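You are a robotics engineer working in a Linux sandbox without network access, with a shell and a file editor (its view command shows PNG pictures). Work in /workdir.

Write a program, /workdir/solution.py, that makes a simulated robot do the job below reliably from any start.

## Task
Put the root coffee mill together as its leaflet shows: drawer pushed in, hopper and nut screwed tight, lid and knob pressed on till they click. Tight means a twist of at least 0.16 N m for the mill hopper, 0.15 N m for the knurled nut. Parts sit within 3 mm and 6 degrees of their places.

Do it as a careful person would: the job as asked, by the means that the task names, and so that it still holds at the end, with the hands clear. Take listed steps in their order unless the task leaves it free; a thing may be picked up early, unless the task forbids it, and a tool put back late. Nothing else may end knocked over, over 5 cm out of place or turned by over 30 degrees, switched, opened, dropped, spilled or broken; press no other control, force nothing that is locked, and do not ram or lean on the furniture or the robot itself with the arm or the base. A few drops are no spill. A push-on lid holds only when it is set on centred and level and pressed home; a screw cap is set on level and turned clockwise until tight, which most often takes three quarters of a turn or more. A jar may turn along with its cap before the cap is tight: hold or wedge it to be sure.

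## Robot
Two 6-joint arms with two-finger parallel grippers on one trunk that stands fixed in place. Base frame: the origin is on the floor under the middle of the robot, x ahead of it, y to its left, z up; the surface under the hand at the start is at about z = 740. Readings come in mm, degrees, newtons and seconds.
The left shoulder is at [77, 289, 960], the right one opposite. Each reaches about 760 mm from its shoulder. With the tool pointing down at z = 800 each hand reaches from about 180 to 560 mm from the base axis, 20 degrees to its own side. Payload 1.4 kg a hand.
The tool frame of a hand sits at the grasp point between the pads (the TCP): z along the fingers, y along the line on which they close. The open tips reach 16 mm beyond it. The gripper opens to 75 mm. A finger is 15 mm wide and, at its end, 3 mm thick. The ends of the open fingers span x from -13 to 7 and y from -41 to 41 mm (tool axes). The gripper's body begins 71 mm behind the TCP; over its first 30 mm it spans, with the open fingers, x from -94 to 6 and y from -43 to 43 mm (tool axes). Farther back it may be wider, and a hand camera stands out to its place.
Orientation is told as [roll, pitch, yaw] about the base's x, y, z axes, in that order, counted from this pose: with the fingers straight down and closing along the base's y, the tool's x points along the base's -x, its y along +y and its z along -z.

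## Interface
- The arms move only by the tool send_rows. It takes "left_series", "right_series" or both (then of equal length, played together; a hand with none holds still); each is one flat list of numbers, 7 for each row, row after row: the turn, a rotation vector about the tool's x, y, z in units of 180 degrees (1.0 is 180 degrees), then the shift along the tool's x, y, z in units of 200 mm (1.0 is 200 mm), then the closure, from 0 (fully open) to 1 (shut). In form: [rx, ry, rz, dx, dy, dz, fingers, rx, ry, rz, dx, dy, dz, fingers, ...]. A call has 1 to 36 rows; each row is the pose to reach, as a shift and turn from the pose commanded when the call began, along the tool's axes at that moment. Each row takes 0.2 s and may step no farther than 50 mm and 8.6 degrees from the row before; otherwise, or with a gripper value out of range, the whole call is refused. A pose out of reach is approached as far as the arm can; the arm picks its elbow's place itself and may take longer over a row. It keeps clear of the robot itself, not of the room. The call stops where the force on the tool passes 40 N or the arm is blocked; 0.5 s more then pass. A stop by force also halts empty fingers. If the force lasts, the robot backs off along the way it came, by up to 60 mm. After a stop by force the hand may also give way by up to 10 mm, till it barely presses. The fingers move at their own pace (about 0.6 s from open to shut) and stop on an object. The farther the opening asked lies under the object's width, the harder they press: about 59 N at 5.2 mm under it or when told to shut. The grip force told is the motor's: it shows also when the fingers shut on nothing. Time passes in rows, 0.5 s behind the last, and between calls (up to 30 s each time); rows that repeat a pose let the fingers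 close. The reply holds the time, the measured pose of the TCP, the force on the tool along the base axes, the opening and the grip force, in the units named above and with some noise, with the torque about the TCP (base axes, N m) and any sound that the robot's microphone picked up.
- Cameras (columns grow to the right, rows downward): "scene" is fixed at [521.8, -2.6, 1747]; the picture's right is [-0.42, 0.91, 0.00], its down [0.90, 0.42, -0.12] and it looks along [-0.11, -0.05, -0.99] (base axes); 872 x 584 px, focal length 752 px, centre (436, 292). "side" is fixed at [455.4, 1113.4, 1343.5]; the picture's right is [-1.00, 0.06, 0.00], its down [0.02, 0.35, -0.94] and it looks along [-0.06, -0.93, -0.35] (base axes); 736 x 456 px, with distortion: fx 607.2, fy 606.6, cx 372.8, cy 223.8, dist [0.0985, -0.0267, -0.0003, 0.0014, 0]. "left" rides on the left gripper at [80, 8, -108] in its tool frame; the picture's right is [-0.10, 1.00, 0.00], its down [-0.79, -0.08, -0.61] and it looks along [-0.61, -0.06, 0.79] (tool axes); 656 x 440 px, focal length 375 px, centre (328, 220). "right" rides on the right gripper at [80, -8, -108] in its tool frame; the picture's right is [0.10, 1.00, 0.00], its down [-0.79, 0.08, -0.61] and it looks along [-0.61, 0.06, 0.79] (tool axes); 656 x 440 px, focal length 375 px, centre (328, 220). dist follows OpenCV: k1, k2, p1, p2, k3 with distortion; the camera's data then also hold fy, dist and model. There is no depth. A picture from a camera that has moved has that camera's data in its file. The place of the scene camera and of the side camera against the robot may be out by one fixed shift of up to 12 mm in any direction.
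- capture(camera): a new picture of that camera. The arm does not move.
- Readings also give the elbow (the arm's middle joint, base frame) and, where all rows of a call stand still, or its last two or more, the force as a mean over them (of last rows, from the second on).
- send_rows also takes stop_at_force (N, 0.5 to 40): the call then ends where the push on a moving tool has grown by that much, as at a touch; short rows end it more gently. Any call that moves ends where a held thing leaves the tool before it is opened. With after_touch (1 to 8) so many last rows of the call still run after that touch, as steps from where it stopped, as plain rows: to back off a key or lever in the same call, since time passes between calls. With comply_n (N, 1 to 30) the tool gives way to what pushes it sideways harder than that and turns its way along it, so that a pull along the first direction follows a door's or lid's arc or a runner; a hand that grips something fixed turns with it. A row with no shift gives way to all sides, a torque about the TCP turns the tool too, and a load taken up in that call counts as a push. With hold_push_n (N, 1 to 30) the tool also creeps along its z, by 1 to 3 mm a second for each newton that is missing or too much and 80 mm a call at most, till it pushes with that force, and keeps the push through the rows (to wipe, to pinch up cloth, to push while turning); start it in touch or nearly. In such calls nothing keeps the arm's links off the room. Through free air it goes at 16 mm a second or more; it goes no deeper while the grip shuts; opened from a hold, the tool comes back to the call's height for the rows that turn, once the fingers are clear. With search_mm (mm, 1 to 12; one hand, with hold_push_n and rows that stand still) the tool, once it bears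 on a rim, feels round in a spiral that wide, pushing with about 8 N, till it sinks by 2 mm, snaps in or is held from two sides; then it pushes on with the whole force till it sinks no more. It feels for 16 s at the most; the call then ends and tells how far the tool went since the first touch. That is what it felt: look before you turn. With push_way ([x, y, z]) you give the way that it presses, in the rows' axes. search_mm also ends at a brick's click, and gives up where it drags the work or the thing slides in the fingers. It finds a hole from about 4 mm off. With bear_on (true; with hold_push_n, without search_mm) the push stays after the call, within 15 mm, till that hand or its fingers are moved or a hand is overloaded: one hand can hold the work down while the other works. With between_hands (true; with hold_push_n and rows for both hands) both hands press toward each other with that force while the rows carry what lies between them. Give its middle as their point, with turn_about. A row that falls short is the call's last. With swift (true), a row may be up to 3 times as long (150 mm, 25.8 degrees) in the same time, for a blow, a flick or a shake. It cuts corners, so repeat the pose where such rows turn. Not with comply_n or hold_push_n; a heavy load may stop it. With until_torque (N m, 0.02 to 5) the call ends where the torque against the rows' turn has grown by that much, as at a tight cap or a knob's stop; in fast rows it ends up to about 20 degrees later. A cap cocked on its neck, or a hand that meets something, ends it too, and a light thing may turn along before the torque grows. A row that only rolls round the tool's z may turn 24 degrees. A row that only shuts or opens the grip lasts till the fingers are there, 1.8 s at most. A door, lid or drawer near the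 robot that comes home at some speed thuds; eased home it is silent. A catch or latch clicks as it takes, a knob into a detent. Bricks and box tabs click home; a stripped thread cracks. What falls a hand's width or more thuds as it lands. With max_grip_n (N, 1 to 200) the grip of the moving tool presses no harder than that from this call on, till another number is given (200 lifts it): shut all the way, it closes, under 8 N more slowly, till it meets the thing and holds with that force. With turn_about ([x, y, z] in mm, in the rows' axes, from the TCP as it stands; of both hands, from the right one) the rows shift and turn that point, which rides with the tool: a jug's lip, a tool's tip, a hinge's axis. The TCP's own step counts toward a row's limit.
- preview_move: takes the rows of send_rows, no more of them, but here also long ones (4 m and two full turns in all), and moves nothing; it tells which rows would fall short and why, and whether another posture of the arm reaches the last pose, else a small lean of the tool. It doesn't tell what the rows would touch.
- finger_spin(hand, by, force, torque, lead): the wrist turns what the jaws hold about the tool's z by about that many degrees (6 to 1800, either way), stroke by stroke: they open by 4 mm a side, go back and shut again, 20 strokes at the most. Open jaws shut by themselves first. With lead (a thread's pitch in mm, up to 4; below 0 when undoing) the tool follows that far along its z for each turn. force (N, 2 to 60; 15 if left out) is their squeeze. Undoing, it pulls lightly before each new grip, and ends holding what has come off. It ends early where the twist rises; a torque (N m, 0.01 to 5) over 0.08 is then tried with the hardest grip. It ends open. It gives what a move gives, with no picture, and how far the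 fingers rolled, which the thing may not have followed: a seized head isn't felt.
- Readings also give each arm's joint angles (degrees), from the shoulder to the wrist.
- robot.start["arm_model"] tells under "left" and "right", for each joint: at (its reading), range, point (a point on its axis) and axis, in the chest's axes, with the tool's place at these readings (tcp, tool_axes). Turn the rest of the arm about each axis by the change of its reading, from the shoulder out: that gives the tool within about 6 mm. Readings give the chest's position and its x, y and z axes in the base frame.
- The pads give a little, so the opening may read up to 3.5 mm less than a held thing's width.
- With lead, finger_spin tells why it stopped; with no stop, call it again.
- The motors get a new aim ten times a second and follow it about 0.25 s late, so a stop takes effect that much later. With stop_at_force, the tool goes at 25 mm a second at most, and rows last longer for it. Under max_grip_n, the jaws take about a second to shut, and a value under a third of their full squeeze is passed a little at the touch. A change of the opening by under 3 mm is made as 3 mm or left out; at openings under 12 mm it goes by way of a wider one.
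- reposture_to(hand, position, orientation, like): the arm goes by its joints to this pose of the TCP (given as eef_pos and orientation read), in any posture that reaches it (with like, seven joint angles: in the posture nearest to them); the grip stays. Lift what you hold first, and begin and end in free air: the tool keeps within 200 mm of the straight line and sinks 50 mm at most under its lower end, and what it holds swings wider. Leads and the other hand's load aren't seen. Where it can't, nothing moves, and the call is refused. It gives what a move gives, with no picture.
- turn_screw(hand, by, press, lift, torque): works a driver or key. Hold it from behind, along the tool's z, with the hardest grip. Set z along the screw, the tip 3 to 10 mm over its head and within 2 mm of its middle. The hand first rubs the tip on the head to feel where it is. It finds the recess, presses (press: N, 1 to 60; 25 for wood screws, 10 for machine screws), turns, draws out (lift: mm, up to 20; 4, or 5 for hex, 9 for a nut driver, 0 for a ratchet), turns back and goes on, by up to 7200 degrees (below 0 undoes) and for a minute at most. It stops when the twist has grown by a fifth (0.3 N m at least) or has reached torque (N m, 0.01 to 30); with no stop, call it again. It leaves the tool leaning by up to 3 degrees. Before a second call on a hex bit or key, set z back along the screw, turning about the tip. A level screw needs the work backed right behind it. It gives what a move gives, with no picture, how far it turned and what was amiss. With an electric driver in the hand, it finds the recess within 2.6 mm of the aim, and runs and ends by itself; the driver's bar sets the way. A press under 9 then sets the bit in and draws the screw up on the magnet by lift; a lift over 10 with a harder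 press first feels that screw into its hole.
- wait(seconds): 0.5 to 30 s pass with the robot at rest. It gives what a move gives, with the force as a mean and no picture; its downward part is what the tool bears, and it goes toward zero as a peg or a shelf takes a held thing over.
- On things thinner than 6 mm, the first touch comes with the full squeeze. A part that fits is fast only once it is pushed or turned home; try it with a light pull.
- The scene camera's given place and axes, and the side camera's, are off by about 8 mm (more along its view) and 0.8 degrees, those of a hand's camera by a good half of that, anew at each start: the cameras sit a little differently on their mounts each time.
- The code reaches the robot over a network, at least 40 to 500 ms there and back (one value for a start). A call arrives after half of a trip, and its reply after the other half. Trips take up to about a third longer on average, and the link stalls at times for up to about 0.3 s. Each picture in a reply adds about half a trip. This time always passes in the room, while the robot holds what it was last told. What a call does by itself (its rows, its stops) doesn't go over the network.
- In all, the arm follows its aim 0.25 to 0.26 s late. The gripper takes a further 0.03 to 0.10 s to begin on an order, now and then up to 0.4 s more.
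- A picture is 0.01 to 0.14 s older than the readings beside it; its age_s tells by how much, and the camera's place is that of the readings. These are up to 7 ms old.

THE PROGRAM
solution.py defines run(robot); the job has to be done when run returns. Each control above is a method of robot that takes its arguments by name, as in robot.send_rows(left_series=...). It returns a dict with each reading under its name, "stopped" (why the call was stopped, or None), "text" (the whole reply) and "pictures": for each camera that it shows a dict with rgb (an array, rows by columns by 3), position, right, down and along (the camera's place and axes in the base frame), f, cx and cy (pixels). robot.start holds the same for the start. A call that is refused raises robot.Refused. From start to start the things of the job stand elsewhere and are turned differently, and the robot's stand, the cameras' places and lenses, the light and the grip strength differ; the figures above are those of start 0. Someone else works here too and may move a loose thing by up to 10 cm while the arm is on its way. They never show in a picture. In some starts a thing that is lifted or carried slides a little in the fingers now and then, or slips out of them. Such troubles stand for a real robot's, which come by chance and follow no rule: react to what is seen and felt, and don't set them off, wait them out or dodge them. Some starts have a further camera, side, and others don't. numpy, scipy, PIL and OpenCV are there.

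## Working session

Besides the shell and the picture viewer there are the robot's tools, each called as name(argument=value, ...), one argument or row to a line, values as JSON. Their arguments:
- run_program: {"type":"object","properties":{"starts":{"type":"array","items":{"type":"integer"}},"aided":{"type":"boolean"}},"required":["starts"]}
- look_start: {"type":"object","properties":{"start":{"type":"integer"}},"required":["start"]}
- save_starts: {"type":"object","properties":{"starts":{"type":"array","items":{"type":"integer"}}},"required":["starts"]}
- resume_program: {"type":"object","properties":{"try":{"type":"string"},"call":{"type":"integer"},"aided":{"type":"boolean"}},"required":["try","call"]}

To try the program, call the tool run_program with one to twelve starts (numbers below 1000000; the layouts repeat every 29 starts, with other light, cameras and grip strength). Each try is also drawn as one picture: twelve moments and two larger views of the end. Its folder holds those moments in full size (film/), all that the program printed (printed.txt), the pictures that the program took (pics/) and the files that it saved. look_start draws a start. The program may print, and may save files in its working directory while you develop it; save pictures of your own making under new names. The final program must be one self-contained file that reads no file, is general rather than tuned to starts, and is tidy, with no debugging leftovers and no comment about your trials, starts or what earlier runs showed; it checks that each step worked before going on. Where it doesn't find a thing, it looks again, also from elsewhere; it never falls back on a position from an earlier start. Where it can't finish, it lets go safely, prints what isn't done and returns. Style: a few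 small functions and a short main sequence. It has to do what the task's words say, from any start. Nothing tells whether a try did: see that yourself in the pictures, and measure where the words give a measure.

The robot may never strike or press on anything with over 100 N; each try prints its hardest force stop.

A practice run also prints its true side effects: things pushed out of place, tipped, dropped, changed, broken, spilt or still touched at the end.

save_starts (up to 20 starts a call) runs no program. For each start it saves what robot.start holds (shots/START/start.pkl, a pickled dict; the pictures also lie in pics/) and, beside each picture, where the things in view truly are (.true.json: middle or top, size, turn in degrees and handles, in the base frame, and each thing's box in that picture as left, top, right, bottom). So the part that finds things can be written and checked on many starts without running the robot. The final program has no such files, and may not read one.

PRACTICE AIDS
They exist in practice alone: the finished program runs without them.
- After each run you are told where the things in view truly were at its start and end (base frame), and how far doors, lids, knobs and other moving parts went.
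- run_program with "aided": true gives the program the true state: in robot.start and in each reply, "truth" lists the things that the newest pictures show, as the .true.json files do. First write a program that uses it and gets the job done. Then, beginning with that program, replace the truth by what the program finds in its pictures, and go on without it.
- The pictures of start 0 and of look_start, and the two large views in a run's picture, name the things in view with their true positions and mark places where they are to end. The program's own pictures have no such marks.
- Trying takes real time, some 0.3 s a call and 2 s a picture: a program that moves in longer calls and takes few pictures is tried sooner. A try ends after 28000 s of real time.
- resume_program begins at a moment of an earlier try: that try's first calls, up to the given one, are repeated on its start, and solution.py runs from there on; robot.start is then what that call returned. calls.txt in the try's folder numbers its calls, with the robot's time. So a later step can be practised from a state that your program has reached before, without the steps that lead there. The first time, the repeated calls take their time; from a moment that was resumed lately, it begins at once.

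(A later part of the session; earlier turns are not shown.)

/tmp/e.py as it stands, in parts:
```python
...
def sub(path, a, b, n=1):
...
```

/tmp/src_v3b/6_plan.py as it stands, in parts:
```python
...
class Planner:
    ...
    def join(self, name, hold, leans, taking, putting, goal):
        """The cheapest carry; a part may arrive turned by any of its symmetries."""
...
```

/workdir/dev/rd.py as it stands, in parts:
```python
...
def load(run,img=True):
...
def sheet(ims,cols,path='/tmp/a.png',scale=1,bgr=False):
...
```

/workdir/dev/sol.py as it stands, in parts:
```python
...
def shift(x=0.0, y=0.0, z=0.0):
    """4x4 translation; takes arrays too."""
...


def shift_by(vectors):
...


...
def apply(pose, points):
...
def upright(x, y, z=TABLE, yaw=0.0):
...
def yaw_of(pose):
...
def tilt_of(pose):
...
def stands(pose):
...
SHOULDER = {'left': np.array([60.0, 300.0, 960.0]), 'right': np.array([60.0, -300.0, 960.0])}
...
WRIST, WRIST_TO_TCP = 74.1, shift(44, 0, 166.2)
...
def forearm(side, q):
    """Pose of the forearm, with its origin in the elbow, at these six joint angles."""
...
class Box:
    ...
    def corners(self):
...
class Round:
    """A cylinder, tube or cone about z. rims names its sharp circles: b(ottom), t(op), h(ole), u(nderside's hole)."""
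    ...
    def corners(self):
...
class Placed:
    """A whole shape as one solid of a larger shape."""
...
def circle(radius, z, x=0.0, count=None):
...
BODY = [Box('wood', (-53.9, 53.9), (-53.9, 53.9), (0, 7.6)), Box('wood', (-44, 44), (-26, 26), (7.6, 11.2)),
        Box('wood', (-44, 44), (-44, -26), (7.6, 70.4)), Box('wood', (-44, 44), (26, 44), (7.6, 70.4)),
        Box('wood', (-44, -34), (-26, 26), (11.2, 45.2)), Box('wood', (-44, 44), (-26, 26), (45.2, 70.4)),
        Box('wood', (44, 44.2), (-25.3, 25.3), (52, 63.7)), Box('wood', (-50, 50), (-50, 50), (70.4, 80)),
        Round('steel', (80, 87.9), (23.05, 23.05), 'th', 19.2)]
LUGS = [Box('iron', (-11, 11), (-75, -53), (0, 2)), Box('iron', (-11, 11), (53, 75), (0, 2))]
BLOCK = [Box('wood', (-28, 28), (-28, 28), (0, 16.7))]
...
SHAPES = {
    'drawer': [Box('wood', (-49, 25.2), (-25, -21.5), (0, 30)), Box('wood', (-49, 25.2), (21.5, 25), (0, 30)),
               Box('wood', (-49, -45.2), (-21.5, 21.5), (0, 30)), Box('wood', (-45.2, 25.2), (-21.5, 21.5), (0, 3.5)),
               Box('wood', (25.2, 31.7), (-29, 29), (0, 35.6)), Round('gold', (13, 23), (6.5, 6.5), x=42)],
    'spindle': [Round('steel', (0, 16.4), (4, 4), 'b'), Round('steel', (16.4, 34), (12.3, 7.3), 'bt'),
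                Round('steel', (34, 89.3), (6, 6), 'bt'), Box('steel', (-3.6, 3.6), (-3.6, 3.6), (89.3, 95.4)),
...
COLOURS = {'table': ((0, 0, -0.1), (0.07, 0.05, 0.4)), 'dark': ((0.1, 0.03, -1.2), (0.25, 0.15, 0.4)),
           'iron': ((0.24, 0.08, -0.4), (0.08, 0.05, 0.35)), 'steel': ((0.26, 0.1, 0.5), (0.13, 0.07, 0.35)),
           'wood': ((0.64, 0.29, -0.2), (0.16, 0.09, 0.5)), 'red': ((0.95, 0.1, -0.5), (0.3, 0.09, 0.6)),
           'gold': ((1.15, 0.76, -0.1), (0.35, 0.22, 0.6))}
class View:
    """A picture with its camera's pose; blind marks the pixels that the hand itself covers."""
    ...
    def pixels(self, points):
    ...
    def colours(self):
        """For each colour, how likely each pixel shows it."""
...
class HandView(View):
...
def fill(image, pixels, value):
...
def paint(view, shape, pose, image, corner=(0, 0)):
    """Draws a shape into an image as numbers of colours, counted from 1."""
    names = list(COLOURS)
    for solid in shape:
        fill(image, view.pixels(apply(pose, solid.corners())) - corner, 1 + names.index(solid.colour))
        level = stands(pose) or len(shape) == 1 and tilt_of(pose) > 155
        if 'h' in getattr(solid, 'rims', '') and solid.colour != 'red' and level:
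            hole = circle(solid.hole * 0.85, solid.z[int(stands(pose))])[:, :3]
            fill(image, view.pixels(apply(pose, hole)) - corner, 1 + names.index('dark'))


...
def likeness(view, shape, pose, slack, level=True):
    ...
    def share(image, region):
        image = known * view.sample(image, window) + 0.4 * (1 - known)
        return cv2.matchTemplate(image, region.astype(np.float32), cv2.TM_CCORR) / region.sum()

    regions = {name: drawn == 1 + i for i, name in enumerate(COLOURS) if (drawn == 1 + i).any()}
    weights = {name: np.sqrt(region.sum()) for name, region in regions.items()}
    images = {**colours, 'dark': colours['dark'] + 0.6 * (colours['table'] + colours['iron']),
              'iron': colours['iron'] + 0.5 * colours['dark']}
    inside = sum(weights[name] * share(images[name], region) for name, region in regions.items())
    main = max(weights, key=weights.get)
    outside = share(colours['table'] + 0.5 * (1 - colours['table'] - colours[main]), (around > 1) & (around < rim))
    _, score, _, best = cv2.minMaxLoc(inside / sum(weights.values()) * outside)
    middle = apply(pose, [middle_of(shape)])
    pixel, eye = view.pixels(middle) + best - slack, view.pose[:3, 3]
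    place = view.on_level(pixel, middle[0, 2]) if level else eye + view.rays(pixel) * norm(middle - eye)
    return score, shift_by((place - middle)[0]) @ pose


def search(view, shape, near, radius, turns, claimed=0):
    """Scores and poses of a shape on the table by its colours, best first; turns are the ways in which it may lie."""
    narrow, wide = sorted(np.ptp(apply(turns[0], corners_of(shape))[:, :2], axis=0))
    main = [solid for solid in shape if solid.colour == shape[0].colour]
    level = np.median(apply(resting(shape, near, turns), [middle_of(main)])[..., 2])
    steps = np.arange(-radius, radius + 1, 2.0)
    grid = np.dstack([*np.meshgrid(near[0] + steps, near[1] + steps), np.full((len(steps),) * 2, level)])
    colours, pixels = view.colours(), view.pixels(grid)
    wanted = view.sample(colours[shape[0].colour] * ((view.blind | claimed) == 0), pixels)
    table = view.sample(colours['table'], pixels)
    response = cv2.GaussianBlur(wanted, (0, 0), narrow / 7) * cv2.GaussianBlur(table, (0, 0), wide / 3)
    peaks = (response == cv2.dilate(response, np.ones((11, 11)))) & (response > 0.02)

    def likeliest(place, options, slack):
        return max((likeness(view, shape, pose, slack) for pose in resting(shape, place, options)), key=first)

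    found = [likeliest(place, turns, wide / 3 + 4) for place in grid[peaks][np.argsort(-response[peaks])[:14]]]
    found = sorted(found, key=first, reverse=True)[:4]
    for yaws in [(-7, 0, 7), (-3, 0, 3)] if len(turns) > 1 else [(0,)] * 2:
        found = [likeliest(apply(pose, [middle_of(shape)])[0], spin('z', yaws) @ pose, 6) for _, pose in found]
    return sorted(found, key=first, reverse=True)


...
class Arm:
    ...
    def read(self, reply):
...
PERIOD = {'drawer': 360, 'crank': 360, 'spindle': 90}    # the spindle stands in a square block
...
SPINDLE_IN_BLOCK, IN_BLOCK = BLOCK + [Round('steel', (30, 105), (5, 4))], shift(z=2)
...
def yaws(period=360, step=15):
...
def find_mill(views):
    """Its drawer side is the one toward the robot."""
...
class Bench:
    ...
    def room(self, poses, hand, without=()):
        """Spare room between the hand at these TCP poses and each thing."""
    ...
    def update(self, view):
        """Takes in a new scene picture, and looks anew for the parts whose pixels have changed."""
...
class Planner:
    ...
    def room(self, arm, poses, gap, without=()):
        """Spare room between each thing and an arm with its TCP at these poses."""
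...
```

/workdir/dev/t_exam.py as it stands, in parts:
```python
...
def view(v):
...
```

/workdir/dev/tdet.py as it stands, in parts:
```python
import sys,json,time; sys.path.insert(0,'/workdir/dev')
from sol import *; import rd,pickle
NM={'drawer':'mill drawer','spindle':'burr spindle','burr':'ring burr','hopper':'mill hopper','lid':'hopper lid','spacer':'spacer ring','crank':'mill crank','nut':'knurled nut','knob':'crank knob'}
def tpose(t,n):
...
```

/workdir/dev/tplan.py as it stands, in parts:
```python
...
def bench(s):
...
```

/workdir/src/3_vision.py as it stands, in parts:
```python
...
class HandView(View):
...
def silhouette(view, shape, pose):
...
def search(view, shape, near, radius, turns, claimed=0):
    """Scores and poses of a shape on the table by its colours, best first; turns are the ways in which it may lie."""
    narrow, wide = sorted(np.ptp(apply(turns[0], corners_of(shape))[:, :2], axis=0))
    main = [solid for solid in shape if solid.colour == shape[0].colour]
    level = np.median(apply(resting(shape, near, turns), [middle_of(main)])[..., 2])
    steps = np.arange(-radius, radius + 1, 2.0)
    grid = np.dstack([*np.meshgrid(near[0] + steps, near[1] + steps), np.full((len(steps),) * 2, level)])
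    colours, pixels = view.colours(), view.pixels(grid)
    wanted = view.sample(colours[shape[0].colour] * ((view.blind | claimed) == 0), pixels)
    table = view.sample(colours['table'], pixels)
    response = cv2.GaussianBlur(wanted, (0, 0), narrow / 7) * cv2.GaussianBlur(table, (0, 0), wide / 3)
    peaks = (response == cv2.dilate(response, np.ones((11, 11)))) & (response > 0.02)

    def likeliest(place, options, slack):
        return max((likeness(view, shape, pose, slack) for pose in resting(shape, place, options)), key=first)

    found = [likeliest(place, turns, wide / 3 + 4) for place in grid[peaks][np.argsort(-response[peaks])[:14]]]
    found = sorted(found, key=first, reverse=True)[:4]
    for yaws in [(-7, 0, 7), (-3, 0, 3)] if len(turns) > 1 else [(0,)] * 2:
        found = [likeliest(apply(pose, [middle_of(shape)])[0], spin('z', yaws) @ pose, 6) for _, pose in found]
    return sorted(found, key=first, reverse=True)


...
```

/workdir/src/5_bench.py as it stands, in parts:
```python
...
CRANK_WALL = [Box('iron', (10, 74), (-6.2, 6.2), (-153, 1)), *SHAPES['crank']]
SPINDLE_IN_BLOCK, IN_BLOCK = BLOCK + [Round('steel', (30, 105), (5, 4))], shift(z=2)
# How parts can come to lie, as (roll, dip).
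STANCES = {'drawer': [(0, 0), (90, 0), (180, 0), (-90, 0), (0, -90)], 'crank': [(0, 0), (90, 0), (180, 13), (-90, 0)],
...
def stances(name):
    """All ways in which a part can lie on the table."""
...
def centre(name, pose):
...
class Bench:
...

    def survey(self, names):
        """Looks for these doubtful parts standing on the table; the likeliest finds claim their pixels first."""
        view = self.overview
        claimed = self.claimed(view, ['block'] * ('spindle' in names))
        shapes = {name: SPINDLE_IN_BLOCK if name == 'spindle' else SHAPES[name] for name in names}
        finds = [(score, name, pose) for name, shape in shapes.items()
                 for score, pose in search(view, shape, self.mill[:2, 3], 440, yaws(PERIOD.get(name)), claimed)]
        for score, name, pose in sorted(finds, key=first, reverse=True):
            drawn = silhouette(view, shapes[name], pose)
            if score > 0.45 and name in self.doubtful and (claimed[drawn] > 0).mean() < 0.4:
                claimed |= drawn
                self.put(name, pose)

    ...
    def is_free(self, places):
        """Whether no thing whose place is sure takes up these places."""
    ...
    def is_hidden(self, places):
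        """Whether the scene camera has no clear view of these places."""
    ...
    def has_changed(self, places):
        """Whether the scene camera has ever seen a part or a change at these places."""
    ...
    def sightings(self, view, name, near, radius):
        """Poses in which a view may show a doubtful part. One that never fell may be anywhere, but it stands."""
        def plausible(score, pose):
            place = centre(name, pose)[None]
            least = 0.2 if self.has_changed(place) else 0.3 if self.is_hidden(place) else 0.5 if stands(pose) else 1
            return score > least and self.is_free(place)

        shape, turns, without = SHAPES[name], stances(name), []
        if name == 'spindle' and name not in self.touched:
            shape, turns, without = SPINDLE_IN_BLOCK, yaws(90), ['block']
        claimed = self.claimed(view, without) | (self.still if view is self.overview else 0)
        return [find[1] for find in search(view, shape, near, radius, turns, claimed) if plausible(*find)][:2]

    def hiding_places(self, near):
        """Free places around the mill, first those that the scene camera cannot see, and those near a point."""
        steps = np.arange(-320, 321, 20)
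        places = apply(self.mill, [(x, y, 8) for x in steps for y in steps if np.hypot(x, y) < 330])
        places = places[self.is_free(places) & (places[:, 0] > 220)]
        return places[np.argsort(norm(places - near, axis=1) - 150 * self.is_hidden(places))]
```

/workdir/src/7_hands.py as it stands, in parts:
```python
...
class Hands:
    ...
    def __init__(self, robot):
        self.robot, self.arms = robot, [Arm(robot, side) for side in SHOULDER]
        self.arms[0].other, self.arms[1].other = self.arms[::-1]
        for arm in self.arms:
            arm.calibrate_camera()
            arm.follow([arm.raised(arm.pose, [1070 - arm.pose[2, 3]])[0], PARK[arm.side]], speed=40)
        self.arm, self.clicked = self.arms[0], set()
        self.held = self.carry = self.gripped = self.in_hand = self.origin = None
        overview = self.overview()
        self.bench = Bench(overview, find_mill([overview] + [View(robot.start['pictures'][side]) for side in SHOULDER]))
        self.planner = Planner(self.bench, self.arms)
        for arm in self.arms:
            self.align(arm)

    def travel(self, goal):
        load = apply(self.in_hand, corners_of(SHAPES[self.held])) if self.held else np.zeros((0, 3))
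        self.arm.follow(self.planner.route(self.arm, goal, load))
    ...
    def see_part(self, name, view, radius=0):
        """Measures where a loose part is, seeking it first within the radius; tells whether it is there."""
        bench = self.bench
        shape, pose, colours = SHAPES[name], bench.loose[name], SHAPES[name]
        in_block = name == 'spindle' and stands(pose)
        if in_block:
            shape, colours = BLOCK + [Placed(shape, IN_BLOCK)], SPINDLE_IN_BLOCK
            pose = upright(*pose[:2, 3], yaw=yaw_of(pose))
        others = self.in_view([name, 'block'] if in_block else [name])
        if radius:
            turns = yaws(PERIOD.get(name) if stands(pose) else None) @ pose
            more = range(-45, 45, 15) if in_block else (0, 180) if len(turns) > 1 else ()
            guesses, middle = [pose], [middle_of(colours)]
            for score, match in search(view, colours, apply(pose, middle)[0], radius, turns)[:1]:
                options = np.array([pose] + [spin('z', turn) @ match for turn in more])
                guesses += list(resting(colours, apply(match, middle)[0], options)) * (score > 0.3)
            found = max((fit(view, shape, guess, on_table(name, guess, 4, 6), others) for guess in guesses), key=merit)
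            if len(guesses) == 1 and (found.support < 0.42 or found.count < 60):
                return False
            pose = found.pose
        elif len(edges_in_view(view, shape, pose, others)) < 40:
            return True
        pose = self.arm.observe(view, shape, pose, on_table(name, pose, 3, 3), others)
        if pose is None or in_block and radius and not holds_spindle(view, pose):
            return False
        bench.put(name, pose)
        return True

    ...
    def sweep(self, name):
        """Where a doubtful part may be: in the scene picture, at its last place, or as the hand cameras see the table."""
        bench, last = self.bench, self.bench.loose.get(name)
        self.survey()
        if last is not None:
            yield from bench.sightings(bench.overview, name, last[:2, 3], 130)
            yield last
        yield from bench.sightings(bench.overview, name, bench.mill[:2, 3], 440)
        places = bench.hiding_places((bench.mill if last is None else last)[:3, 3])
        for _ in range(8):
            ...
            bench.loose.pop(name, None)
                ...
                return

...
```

View /tmp/a.png

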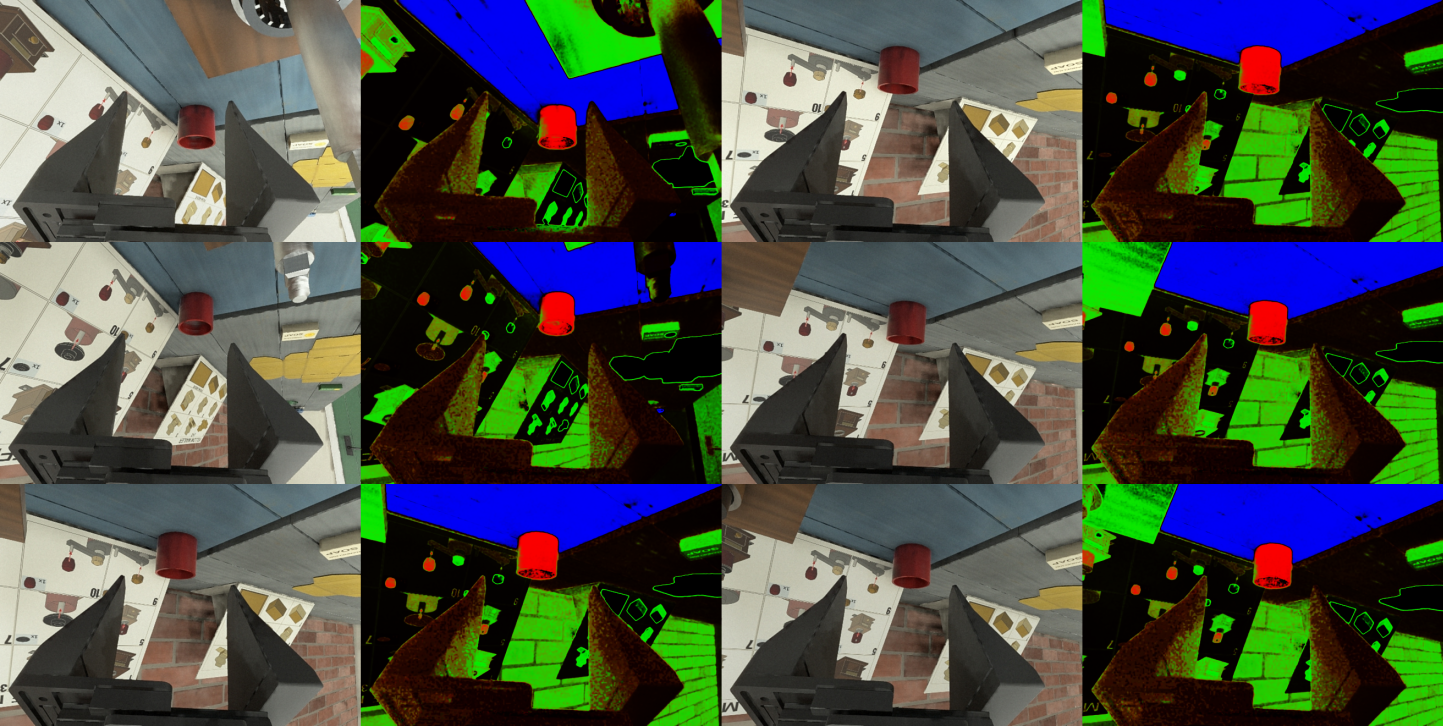

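```bash
cd /workdir; rm -rf /tmp/src_041; cp -r src /tmp/src_041; cat /tmp/e.py; cat > dev/tscore.py <<'E'
"""tscore.py OUT starts: score at the true place and the best false one, per part in the scene picture"""
import sys,json,time,pickle; sys.path.insert(0,'/workdir/dev')
from sol import *; from tdet import truth,NM,tpose
R={}
for s in map(int,sys.argv[2:]):
    st=pickle.load(open(f'/workdir/shots/{s}/start.pkl','rb')); v=View(st['pictures']['scene'])
    th={t['name']:t for t in json.load(open(f'/workdir/shots/{s}/pics/000_scene.true.json'))['things']}
    T={n:tpose(th[m],n) for n,m in NM.items() if m in th}
    try: mill=find_mill([v]+[View(st['pictures'][d]) for d in SHOULDER])
    except Trouble as e: print(s,e); continue
    cl=np.zeros_like(v.blind); paint(v,BODY+LUGS,mill,cl)
    F={n:search(v,SPINDLE_IN_BLOCK if n=='spindle' else SHAPES[n],mill[:2,3],440,yaws(PERIOD.get(n)),cl) for n in NM}
    offs=[(T[n]-p)[:2,3] for n in T for sc,p in F[n][:2] if norm((T[n]-p)[:2,3])<45]; off=np.median(offs,0)
    for n in NM:
        true=[sc for sc,p in F[n] if n in T and norm((T[n]-p)[:2,3]-off)<14]
        false=[sc for sc,p in F[n] if all(norm((T[m]-p)[:2,3]-off)>35 for m in T)]
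        R[s,n]=(max(true,default=0) if n in T else None,max(false,default=0))
pickle.dump(R,open(sys.argv[1],'wb'))
E
export OMP_NUM_THREADS=1; dev/build.sh; mkdir -p /tmp/old; cp dev/sol.py dev/tdet.py dev/rd.py /tmp/old/; sed "s#/workdir/dev#/tmp/old#" dev/tscore.py > /tmp/old/tscore.py; sed -i "s#/workdir/dev#/tmp/old#" /tmp/old/tdet.py
python3 - <<'E'
import sys; sys.path.insert(0,'/tmp'); from e import sub
p='/workdir/src/3_vision.py'
sub(p,'''    """Draws a shape into an image as numbers of colours, counted from 1."""
    names = list(COLOURS)
    for solid in shape:
        fill(image, view.pixels(apply(pose, solid.corners())) - corner, 1 + names.index(solid.colour))
        level = stands(pose) or len(shape) == 1 and tilt_of(pose) > 155
        if 'h' in getattr(solid, 'rims', '') and solid.colour != 'red' and level:
            hole = circle(solid.hole * 0.85, solid.z[int(stands(pose))])[:, :3]
            fill(image, view.pixels(apply(pose, hole)) - corner, 1 + names.index('dark'))
''','''    """Draws a shape into an image as numbers of colours, counted from 1. A steel ring's wall mirrors any colour."""
    names = [None, *COLOURS, 'any']
    level = stands(pose) or len(shape) == 1 and tilt_of(pose) > 155
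    for solid in shape:
        patches = [(solid.corners(), solid.colour)]
        if 'h' in getattr(solid, 'rims', '') and solid.colour != 'red' and level:
            face, hole = (circle(r, solid.z[int(stands(pose))])[:, :3] for r in (solid.radius[1], 0.85 * solid.hole))
            patches = [(solid.corners(), solid.colour.replace('steel', 'any')), (face, solid.colour), (hole, 'dark')]
        for points, colour in patches:
            fill(image, view.pixels(apply(pose, points)) - corner, names.index(colour))
''')
sub(p,'''    main = max(weights, key=weights.get)
    outside = share(colours['table'] + 0.5 * (1 - colours['table'] - colours[main]), (around > 1) & (around < rim))
''','''    outside = share(0.5 * (1 + colours['table'] - colours[shape[0].colour]), (around > 1) & (around < rim))
''')
sub(p,"cv2.GaussianBlur(table, (0, 0), wide / 3)","(cv2.GaussianBlur(table, (0, 0), wide / 3) + 0.05)")
E
dev/build.sh; (cd /tmp/old; python3 tscore.py /tmp/so.pkl $(seq 1000 1059) > /tmp/so.txt 2>&1 &); cd dev; timeout 560 python3 tscore.py /tmp/sn.pkl $(seq 1000 1059); cat /tmp/so.txt
```

```text
import re
def sub(path, a, b, n=1):
    s=open(path).read(); assert s.count(a)>=1, (path,a); assert n==0 or s.count(a)==n, (path,a,s.count(a)); open(path,'w').write(s.replace(a,b))
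```

```bash
cd /workdir; sleep 20; cat > /tmp/cmp.py <<'E'
import pickle,sys,numpy as np
np.set_printoptions(precision=2,suppress=True,linewidth=170)
for f in sys.argv[1:]:
    R=pickle.load(open(f,'rb')); print(f)
    for n in dict.fromkeys(k[1] for k in R):
        t=sorted((v[0],k[0]) for k,v in R.items() if k[1]==n and v[0] is not None); fa=np.array([v[1] for k,v in R.items() if k[1]==n])
        print(f'{n:8s}',len(t),'true',np.percentile([x[0] for x in t],(25,50,90)),'low',' '.join(f'{s}:{x:.2f}' for x,s in t if x<0.47),'| false',np.percentile(fa,(50,90,100)))
E
python3 /tmp/cmp.py /tmp/so.pkl /tmp/sn.pkl
```

```text
/tmp/so.pkl
drawer   60 true [0.54 0.65 0.72] low 1013:0.00 1019:0.00 1030:0.00 1037:0.00 1044:0.00 1048:0.00 1026:0.27 1038:0.38 1003:0.40 | false [0.29 0.43 0.46]
spindle  60 true [0.52 0.57 0.63] low 1010:0.22 1044:0.26 1015:0.27 1031:0.28 1004:0.35 1003:0.37 1033:0.38 1021:0.42 1013:0.45 | false [0.28 0.33 0.36]
burr     60 true [0.   0.63 0.7 ] low 1002:0.00 1006:0.00 1007:0.00 1010:0.00 1012:0.00 1016:0.00 1019:0.00 1021:0.00 1024:0.00 1025:0.00 1026:0.00 1033:0.00 1036:0.00 1041:0.00 1044:0.00 1054:0.00 1055:0.00 1056:0.00 1058:0.00 | false [0.38 0.44 0.58]
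hopper   60 true [0.54 0.6  0.68] low 1001:0.00 1054:0.00 1055:0.00 1056:0.00 1008:0.39 1010:0.39 1026:0.45 | false [0.13 0.17 0.22]
lid      60 true [0.54 0.7  0.77] low 1004:0.00 1027:0.00 1040:0.35 1058:0.38 1037:0.41 1047:0.42 | false [0.37 0.49 0.59]
spacer   60 true [0.52 0.65 0.74] low 1002:0.00 1003:0.00 1012:0.00 1016:0.00 1022:0.00 1027:0.00 1028:0.00 1037:0.00 1041:0.00 1031:0.41 1055:0.42 1049:0.42 | false [0.3  0.32 0.33]
crank    60 true [0.55 0.62 0.68] low 1013:0.00 1015:0.00 1037:0.34 1040:0.36 1028:0.40 1002:0.43 1020:0.45 1027:0.46 | false [0.35 0.45 0.5 ]
nut      60 true [0.61 0.67 0.72] low 1021:0.00 1025:0.00 1054:0.00 1056:0.00 1059:0.00 1001:0.30 | false [0.23 0.28 0.3 ]
knob     60 true [0.71 0.78 0.81] low 1007:0.00 1019:0.00 | false [0.14 0.33 0.43]
/tmp/sn.pkl
drawer   60 true [0.54 0.65 0.72] low 1013:0.00 1019:0.00 1030:0.00 1037:0.00 1044:0.00 1026:0.28 1048:0.32 1038:0.38 1003:0.40 | false [0.27 0.43 0.46]
spindle  60 true [0.52 0.57 0.63] low 1010:0.23 1044:0.26 1015:0.28 1031:0.28 1004:0.35 1003:0.37 1033:0.37 1021:0.41 1013:0.45 | false [0.28 0.33 0.36]
burr     60 true [0.   0.62 0.7 ] low 1002:0.00 1006:0.00 1007:0.00 1008:0.00 1010:0.00 1012:0.00 1013:0.00 1014:0.00 1016:0.00 1019:0.00 1021:0.00 1024:0.00 1025:0.00 1026:0.00 1029:0.00 1033:0.00 1036:0.00 1038:0.00 1041:0.00 1044:0.00 1054:0.00 1055:0.00 1058:0.00 1056:0.34 | false [0.38 0.43 0.58]
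hopper   60 true [0.54 0.6  0.68] low 1001:0.00 1054:0.00 1055:0.00 1056:0.00 1008:0.39 1010:0.40 1026:0.45 | false [0.13 0.17 0.22]
lid      60 true [0.54 0.7  0.77] low 1004:0.00 1027:0.00 1040:0.35 1058:0.38 1037:0.41 1047:0.41 | false [0.38 0.49 0.59]
spacer   60 true [0.58 0.69 0.79] low 1002:0.00 1003:0.00 1012:0.00 1016:0.00 1022:0.00 1028:0.00 1037:0.00 1041:0.00 1055:0.00 | false [0.3  0.32 0.33]
crank    60 true [0.55 0.62 0.68] low 1013:0.00 1015:0.00 1037:0.35 1040:0.37 1028:0.39 1002:0.42 1020:0.45 1027:0.46 | false [0.35 0.45 0.5 ]
nut      60 true [0.61 0.67 0.72] low 1021:0.00 1025:0.00 1054:0.00 1056:0.00 1059:0.00 1001:0.30 | false [0.43 0.46 0.46]
knob     60 true [0.71 0.78 0.81] low 1007:0.00 1019:0.00 | false [0.14 0.35 0.43]
```

```bash
cd /workdir; python3 - <<'E'
import sys; sys.path.insert(0,'/tmp'); from e import sub
sub('/workdir/src/3_vision.py',"wide / 3) + 0.05)","wide / 3) + 2 / radius)")
E
dev/build.sh; cat > /tmp/t.py <<'E'
import sys,json,pickle; sys.path.insert(0,'/workdir/dev')
from sol import *; from tdet import NM; import rd
R=pickle.load(open('/tmp/so.pkl','rb')); ims=[]
for (s,n),(t,f) in sorted(R.items(),key=lambda k:k[0][::-1]):
    if t is not None and t<0.45:
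        st=pickle.load(open(f'/workdir/shots/{s}/start.pkl','rb')); b=next(t for t in json.load(open(f'/workdir/shots/{s}/pics/000_scene.true.json'))['things'] if t['name']==NM[n])
        k=next(k for k in b if 'box' in k); l,t_,r,bo=b[k]; u=((l+r)/2,(t_+bo)/2)
        im=cv2.warpAffine(st['pictures']['scene']['rgb'],np.array([[2,0,65-2*u[0]],[0,2,65-2*u[1]]]),(130,130),flags=cv2.INTER_CUBIC); cv2.putText(im,f'{s%100} {n} {t:.2f}',(1,10),0,0.38,(255,255,0),1); ims.append(im)
rd.sheet(ims,12)
E
python3 /tmp/t.py
```

```text
Traceback (most recent call last):
  File "/tmp/t.py", line 7, in <module>
    k=next(k for k in b if 'box' in k); l,t_,r,bo=b[k]; u=((l+r)/2,(t_+bo)/2)
StopIteration
```

View /tmp/a.png

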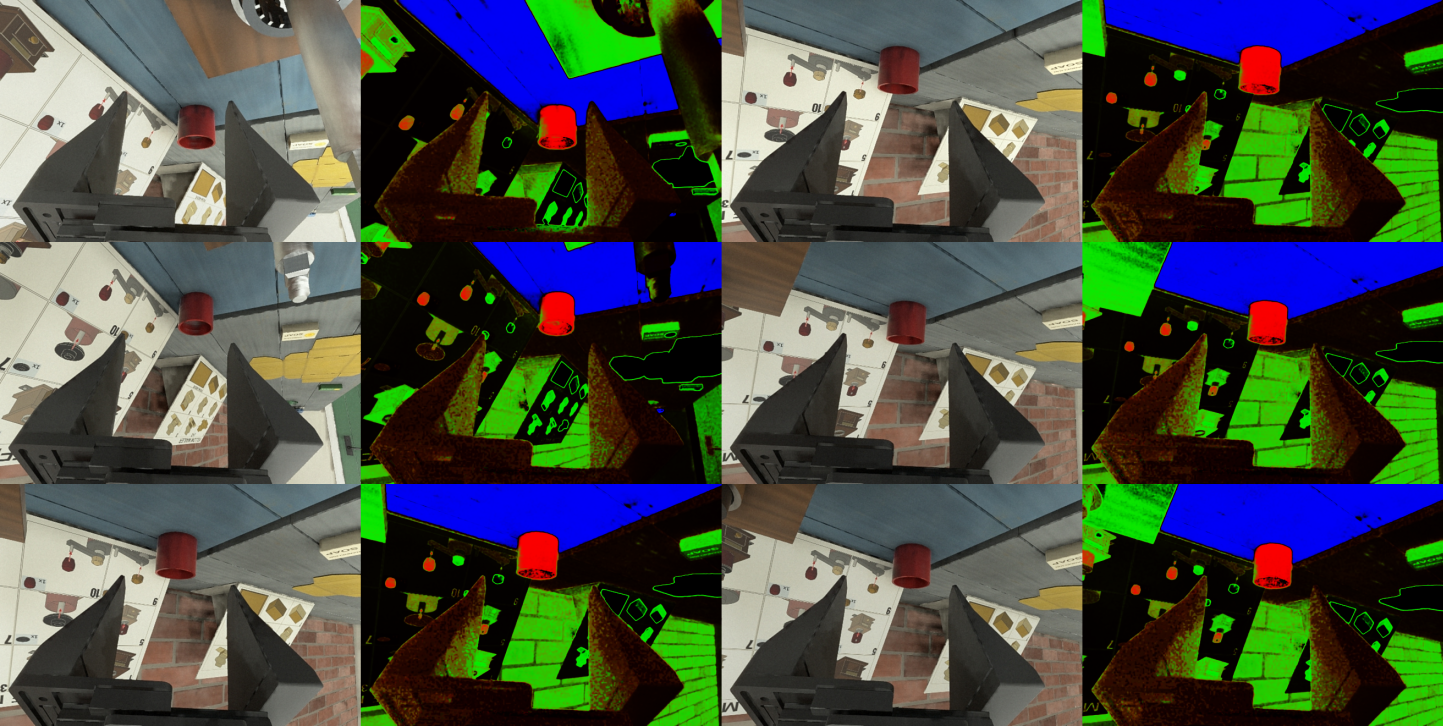

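```bash
cd /workdir; rm /tmp/a.png; sed -i "s/k=next(k for k in b if 'box' in k).*/u=View(st['pictures']['scene']).pixels(np.array([b['centre']]))[0]/" /tmp/t.py; python3 /tmp/t.py; python3 -c "
import json;print(json.load(open('/workdir/shots/1002/pics/000_scene.true.json'))['things'][2])"
```

```text
{'name': 'ring burr', 'centre': [684.0, -82.0, 748.0], 'size': [38.0, 38.0, 16.0], 'yaw': 38.0, 'tilt': 0, 'foot_top_z': [740.0, 756.0], 'box': [250, 227, 274, 250]}
```

View /tmp/a.png

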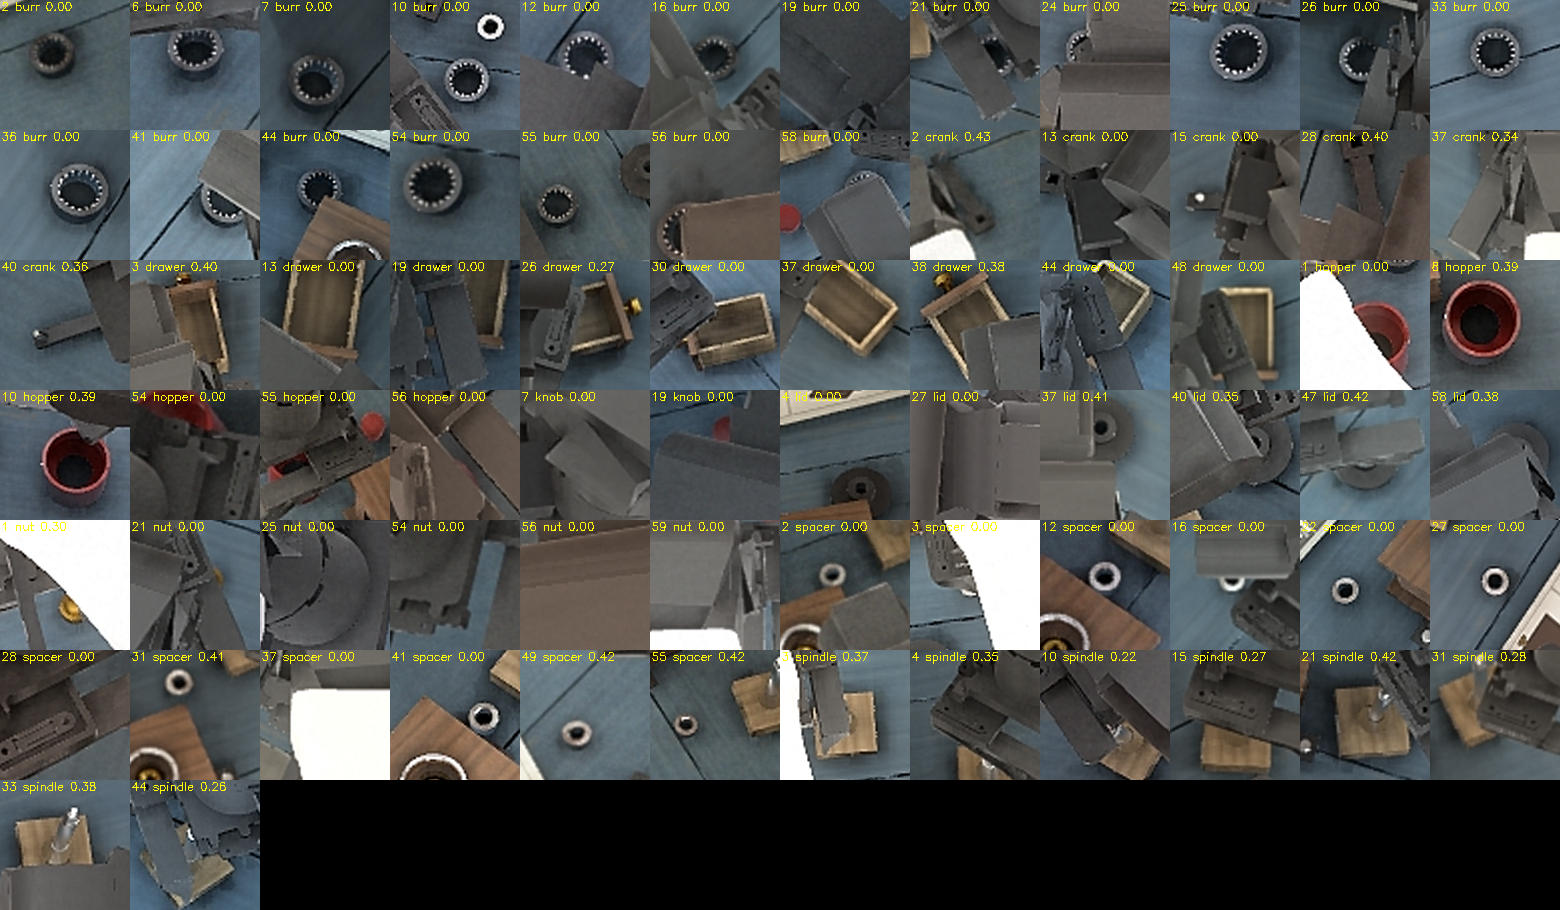

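```bash
cd /workdir; python3 - <<'E'
import sys; sys.path.insert(0,'/tmp'); from e import sub
p='/workdir/src/3_vision.py'
sub(p,'''    found = [likeliest(place, turns, wide / 3 + 4) for place in grid[peaks][np.argsort(-response[peaks])[:14]]]
    found = sorted(found, key=first, reverse=True)[:4]
''','''    places = grid[peaks][np.argsort(-response[peaks])[:14 + 200 // len(turns)]]
    found = sorted((likeliest(place, turns, wide / 3 + 4) for place in places), key=first, reverse=True)[:5]
''')
p='/workdir/src/5_bench.py'
sub(p,'''        view = self.overview
        claimed = self.claimed(view, ['block'] * ('spindle' in names))
        shapes = {name: SPINDLE_IN_BLOCK if name == 'spindle' else SHAPES[name] for name in names}
        finds = [(score, name, pose) for name, shape in shapes.items()
                 for score, pose in search(view, shape, self.mill[:2, 3], 440, yaws(PERIOD.get(name)), claimed)]
        for score, name, pose in sorted(finds, key=first, reverse=True):
            drawn = silhouette(view, shapes[name], pose)
''','''        view = self.overview
        claimed = self.claimed(view, ['block'] * ('spindle' in names))
        finds = [(*find, name) for name in names for find in self.standing(view, name, self.mill[:2, 3], 440)]
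        for score, pose, name in sorted(finds, key=first, reverse=True):
            drawn = silhouette(view, STANDING[name], pose)
''')
sub(p,'''    def survey(self, names):
''','''    def standing(self, view, name, near, radius):
        """Scores and poses of a doubtful part as it may stand in a view."""
        claimed = self.claimed(view, ['block'] * (name == 'spindle'))
        return search(view, STANDING[name], near, radius, yaws(PERIOD.get(name)), claimed)

    def survey(self, names):
''')
sub(p,'''        def plausible(score, pose):
            place = centre(name, pose)[None]
            least = 0.2 if self.has_changed(place) else 0.3 if self.is_hidden(place) else 0.5 if stands(pose) else 1
            return score > least and self.is_free(place)

        shape, turns, without = SHAPES[name], stances(name), []
        if name == 'spindle' and name not in self.touched:
            shape, turns, without = SPINDLE_IN_BLOCK, yaws(90), ['block']
        claimed = self.claimed(view, without) | (self.still if view is self.overview else 0)
        return [find[1] for find in search(view, shape, near, radius, turns, claimed) if plausible(*find)][:2]
''','''        def plausible(score, pose):
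            place = centre(name, pose)[None]
            likely = self.is_hidden(place) if name in self.touched else stands(pose)
            least = 0.2 if self.has_changed(place) else 0.3 if likely else 0.5 if stands(pose) else 1
            return score > least and self.is_free(place)

        finds = [] if name in self.touched else self.standing(view, name, near, radius)
        if name in self.touched or name != 'spindle':
            claimed = self.claimed(view) | (self.still if view is self.overview else 0)
            finds += search(view, SHAPES[name], near, radius, stances(name), claimed)
        return [pose for score, pose in sorted(finds, key=first, reverse=True) if plausible(score, pose)]
''')
sub(p,'''SPINDLE_IN_BLOCK, IN_BLOCK = BLOCK + [Round('steel', (30, 105), (5, 4))], shift(z=2)
''','''STANDING, IN_BLOCK = {**SHAPES, 'spindle': BLOCK + [Round('steel', (30, 105), (5, 4))]}, shift(z=2)
''')
p='/workdir/src/7_hands.py'
sub(p,'''        shape, pose, colours = SHAPES[name], bench.loose[name], SHAPES[name]
        in_block = name == 'spindle' and stands(pose)
        if in_block:
            shape, colours = BLOCK + [Placed(shape, IN_BLOCK)], SPINDLE_IN_BLOCK
            pose = upright(*pose[:2, 3], yaw=yaw_of(pose))
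''','''        shape, pose = SHAPES[name], bench.loose[name]
        in_block, colours = name == 'spindle' and stands(pose), STANDING[name] if stands(pose) else shape
        if in_block:
            shape, pose = BLOCK + [Placed(shape, IN_BLOCK)], upright(*pose[:2, 3], yaw=yaw_of(pose))
''')
sub(p,'''            yield from bench.sightings(bench.overview, name, last[:2, 3], 130)
''','''            yield from distinct(name, bench.sightings(bench.overview, name, last[:2, 3], 130))
''')
sub(p,'''        yield from bench.sightings(bench.overview, name, bench.mill[:2, 3], 440)
''','''        yield from distinct(name, bench.sightings(bench.overview, name, bench.mill[:2, 3], 440))
''')
E
grep -n "SPINDLE_IN_BLOCK\|sightings" src/*.py dev/*.py | grep -v "^dev/sol"
```

```text
src/5_bench.py:254:    def sightings(self, view, name, near, radius):
src/7_hands.py:181:        found = bench.sightings(view, name, place, 40)
src/7_hands.py:200:            yield from distinct(name, bench.sightings(bench.overview, name, last[:2, 3], 130))
src/7_hands.py:202:        yield from distinct(name, bench.sightings(bench.overview, name, bench.mill[:2, 3], 440))
src/7_hands.py:212:                yield from bench.sightings(view, name, target, 130)
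dev/t_still.py:1:"""t_still.py RUN n..: the mask of never-changed pixels, and the scene sightings"""
dev/tscore.py:12:    F={n:search(v,SPINDLE_IN_BLOCK if n=='spindle' else SHAPES[n],mill[:2,3],440,yaws(PERIOD.get(n)),cl) for n in NM}
```

```bash
cd /workdir; python3 - <<'E'
import sys; sys.path.insert(0,'/tmp'); from e import sub
p='/workdir/src/7_hands.py'
sub(p,"distinct(name, bench.sightings(bench.overview, name, last[:2, 3], 130))","bench.sightings(bench.overview, name, last[:2, 3], 130)")
sub(p,"distinct(name, bench.sightings(bench.overview, name, bench.mill[:2, 3], 440))","bench.sightings(bench.overview, name, bench.mill[:2, 3], 440)")
p='/workdir/src/5_bench.py'
s=open(p).read(); a=s.index("    def sightings("); b=s.index("    def hiding_places(")
s=s[:a]+'''    def sightings(self, view, name, near, radius):
        """Up to two poses in which a view may show a doubtful part. One that never fell may be anywhere, but it stands."""
        touched, found = name in self.touched, {}
        finds = [] if touched else self.standing(view, name, near, radius)
        if touched or name != 'spindle':
            claimed = self.claimed(view) | (self.still if view is self.overview else 0)
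            finds += search(view, SHAPES[name], near, radius, stances(name), claimed)
        for score, pose in sorted(finds, key=first, reverse=True):
            place = centre(name, pose)[None]
            likely = self.is_hidden(place) if touched else stands(pose)
            least = 0.2 if self.has_changed(place) else 0.3 if likely else 0.5 if stands(pose) else 1
            if score > least and self.is_free(place) and all(norm(place - other) > 15 for other in found):
                found[tuple(place[0])] = pose
        return list(found.values())[:2]

'''+s[b:]
open(p,'w').write(s)
sub('/workdir/dev/tscore.py',"SPINDLE_IN_BLOCK if n=='spindle' else SHAPES[n]","STANDING[n]")
E
export OMP_NUM_THREADS=1; dev/build.sh; cd dev; (python3 tscore.py /tmp/s1.pkl $(seq 1000 1029) &) ; python3 tscore.py /tmp/s2.pkl $(seq 1030 1059); sleep 15; python3 -c "
import pickle;pickle.dump({**pickle.load(open('/tmp/s1.pkl','rb')),**pickle.load(open('/tmp/s2.pkl','rb'))},open('/tmp/sn.pkl','wb'))"; python3 /tmp/cmp.py /tmp/sn.pkl
```

```text
/tmp/sn.pkl
drawer   60 true [0.54 0.65 0.72] low 1013:0.00 1019:0.00 1030:0.00 1037:0.00 1044:0.00 1048:0.00 1026:0.27 1038:0.38 1003:0.40 | false [0.32 0.43 0.46]
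spindle  60 true [0.52 0.57 0.63] low 1010:0.22 1044:0.26 1015:0.27 1031:0.28 1004:0.35 1003:0.37 1033:0.38 1021:0.41 1013:0.45 | false [0.28 0.33 0.36]
burr     60 true [0.57 0.64 0.7 ] low 1006:0.00 1010:0.00 1016:0.00 1019:0.00 1021:0.00 1024:0.00 1026:0.00 1041:0.00 1058:0.00 1056:0.33 1012:0.40 | false [0.39 0.43 0.58]
hopper   60 true [0.54 0.6  0.68] low 1001:0.00 1054:0.00 1055:0.00 1056:0.00 1008:0.39 1010:0.39 1026:0.45 | false [0.13 0.17 0.22]
lid      60 true [0.54 0.7  0.77] low 1004:0.00 1027:0.00 1040:0.35 1058:0.38 1037:0.41 1047:0.42 | false [0.37 0.49 0.59]
spacer   60 true [0.59 0.68 0.79] low 1003:0.00 1028:0.00 1037:0.00 1016:0.29 1041:0.31 1002:0.44 1012:0.46 | false [0.31 0.32 0.33]
crank    60 true [0.55 0.62 0.68] low 1013:0.00 1015:0.00 1037:0.34 1040:0.37 1028:0.40 1002:0.43 1020:0.45 1027:0.46 | false [0.37 0.45 0.49]
nut      60 true [0.61 0.67 0.72] low 1021:0.00 1025:0.00 1054:0.00 1056:0.00 1059:0.00 1001:0.30 | false [0.23 0.28 0.3 ]
knob     60 true [0.71 0.78 0.82] low 1007:0.00 1019:0.29 | false [0.16 0.34 0.43]
```

```bash
cd /workdir; cat > /tmp/t.py <<'E'
import sys; sys.path.insert(0,'/workdir/dev'); import ck,rd,cv2,numpy as np
np.set_printoptions(precision=0,suppress=True,linewidth=170)
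G,h=ck.get('041_start56','2'); globals().update(G); b=h.bench; a=h.arms[1]
L=rd.load('/workdir/runs/041_start56',False); print('trunk',b.trunk[:3,3],a.errors)
for n in (98,100,102,104,112,114,116):
    a.read(L[n][2]); q=a.q+a.errors[:6]; F=shift_by(a.errors[6:9])@forearm('right',q)
    print(n,'q',a.q,'tcp',a.pose[:3,3],'elbow',F[:3,3],'fa end',(F@shift(245,0,60))[:3,3],'wrist',(a.pose@inv(WRIST_TO_TCP))[:3,3],{k:round(float(v)) for k,v in h.planner.room(a,a.pose[None],52).items() for v in v if v<40})
print(L[100][2]['text'][-400:])
E
OMP_NUM_THREADS=1 python3 /tmp/t.py; grep -c "leant" runs/03[5-9]*/dbg.txt runs/04*/dbg.txt | grep -v ":0"; grep -h "leant" runs/03[5-9]*/dbg.txt runs/04*/dbg.txt | cut -c1-120; ls runs/041_start56/film | head -20
```

```text
trunk [ 70. -11. 740.] [  0.   0.  -0.  -1.  -1.   2.   4. -13.  -1.]
98 q [ 26.  42. 113.  61.   1.  -2.] tcp [ 227. -234.  786.] elbow [ 241. -223. 1154.] fa end [ 381. -152.  957.] wrist [ 343. -172.  896.] {'knob': 35, 'nut': 35, 'spacer': 35, 'lid': 35, 'burr': 12, 'hopper': 35, 'crank': 13, 'drawer': 35, 'spindle': 35, 'mill': 35, 'leaflet': 35, 'trunk': 30, 'block': 35, 'table': 33}
100 q [ 27.  42. 116.  56.   1.  -2.] tcp [ 221. -230.  772.] elbow [ 239. -220. 1154.] fa end [ 370. -151.  949.] wrist [ 334. -170.  887.] {'knob': 35, 'nut': 35, 'spacer': 35, 'lid': 35, 'burr': 4, 'hopper': 35, 'crank': 6, 'drawer': 35, 'spindle': 35, 'mill': 35, 'leaflet': 35, 'trunk': 24, 'block': 35, 'table': 20}
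102 q [ 28.  43. 115.  57.   2.  -1.] tcp [ 220. -228.  774.] elbow [ 240. -218. 1152.] fa end [ 371. -148.  948.] wrist [ 334. -167.  887.] {'knob': 35, 'nut': 35, 'spacer': 35, 'lid': 35, 'burr': 6, 'hopper': 35, 'crank': 8, 'drawer': 35, 'spindle': 35, 'mill': 35, 'leaflet': 35, 'trunk': 23, 'block': 35, 'table': 21}
104 q [ 28.  43. 115.  57.   2.  -1.] tcp [ 220. -229.  773.] elbow [ 240. -219. 1152.] fa end [ 370. -149.  948.] wrist [ 334. -168.  886.] {'knob': 35, 'nut': 35, 'spacer': 35, 'lid': 35, 'burr': 5, 'hopper': 35, 'crank': 8, 'drawer': 35, 'spindle': 35, 'mill': 35, 'leaflet': 35, 'trunk': 23, 'block': 35, 'table': 20}
112 q [ 33.  37. 119.  55.  -4. -11.] tcp [ 226. -233.  786.] elbow [ 213. -214. 1170.] fa end [ 343. -127.  973.] wrist [ 312. -148.  908.] {'knob': 35, 'nut': 35, 'spacer': 35, 'lid': 35, 'burr': 12, 'hopper': 35, 'crank': 34, 'drawer': 35, 'spindle': 35, 'mill': 35, 'leaflet': 35, 'trunk': 26, 'block': 35, 'table': 35}
114 q [ 35.  39. 122.  50.  -3. -10.] tcp [ 211. -234.  769.] elbow [ 215. -206. 1165.] fa end [ 328. -126.  954.] wrist [ 298. -148.  890.] {'knob': 35, 'nut': 35, 'spacer': 35, 'lid': 35, 'burr': 3, 'hopper': 35, 'crank': 32, 'drawer': 35, 'spindle': 35, 'mill': 35, 'leaflet': 35, 'trunk': 10, 'block': 35, 'table': 18}
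116 q [ 35.  39. 122.  50.  -4. -10.] tcp [ 213. -232.  766.] elbow [ 216. -205. 1164.] fa end [ 328. -125.  953.] wrist [ 299. -146.  889.] {'knob': 35, 'nut': 35, 'spacer': 35, 'lid': 35, 'burr': 3, 'hopper': 35, 'crank': 32, 'drawer': 35, 'spindle': 35, 'mill': 35, 'leaflet': 35, 'trunk': 12, 'block': 35, 'table': 15}

right_ft_torque: [-0.01, 0.01, 0.02]
right_finger_gap: 51.8
right_grip_force: 0.1
right_joint angles: [27.5, 42.4, 0.0, 115.9, 56.1, 88.5, -1.6]
right_elbow: [236.0, -208.9, 1155.0]
right joints allow a turn about the tool's z of: [120.0, -80.0]
the right forearm leant on something, up to 8 N
chest position: [-0.2, 0.0, 960.1]
chest axes: [[1.0, 0.0, 0.0001], [0.0, 1.0, 0.0], [-0.0001, 0.0, 1.0]]
runs/037_start18/dbg.txt:3
runs/041_start20/dbg.txt:4
runs/041_start56/dbg.txt:3
[216] EVENT {'the right forearm leant on something, up to 8 N': '', 'reach': "rm can: row 17 (row 17: the arm is stretch
[218] EVENT {'the right forearm leant on something, up to 7 N': ''}
[219] EVENT {'the right forearm leant on something, up to 7 N': ''}
[310] EVENT {'the right forearm leant on something, up to 5 N': ''}
[311] EVENT {'the right forearm leant on something, up to 12 N': ''}
[312] EVENT {'the right forearm leant on something, up to 8 N': ''}
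[315] EVENT {'the right forearm leant on something, up to 5 N': ''}
[100] EVENT {'the right forearm leant on something, up to 8 N': ''}
[102] EVENT {'stopped': 'stopped in row 5 (right hand): the arm was blocked (forearm on something outside); the commande
[104] EVENT {'the right forearm leant on something, up to 4 N': ''}
00_0s.png
01_63s.png
02_128s.png
03_278s.png
04_424s.png
05_648s.png
06_788s.png
07_928s.png
08_1151s.png
09_1518s.png
10_1729s.png
11_1853s.png
```

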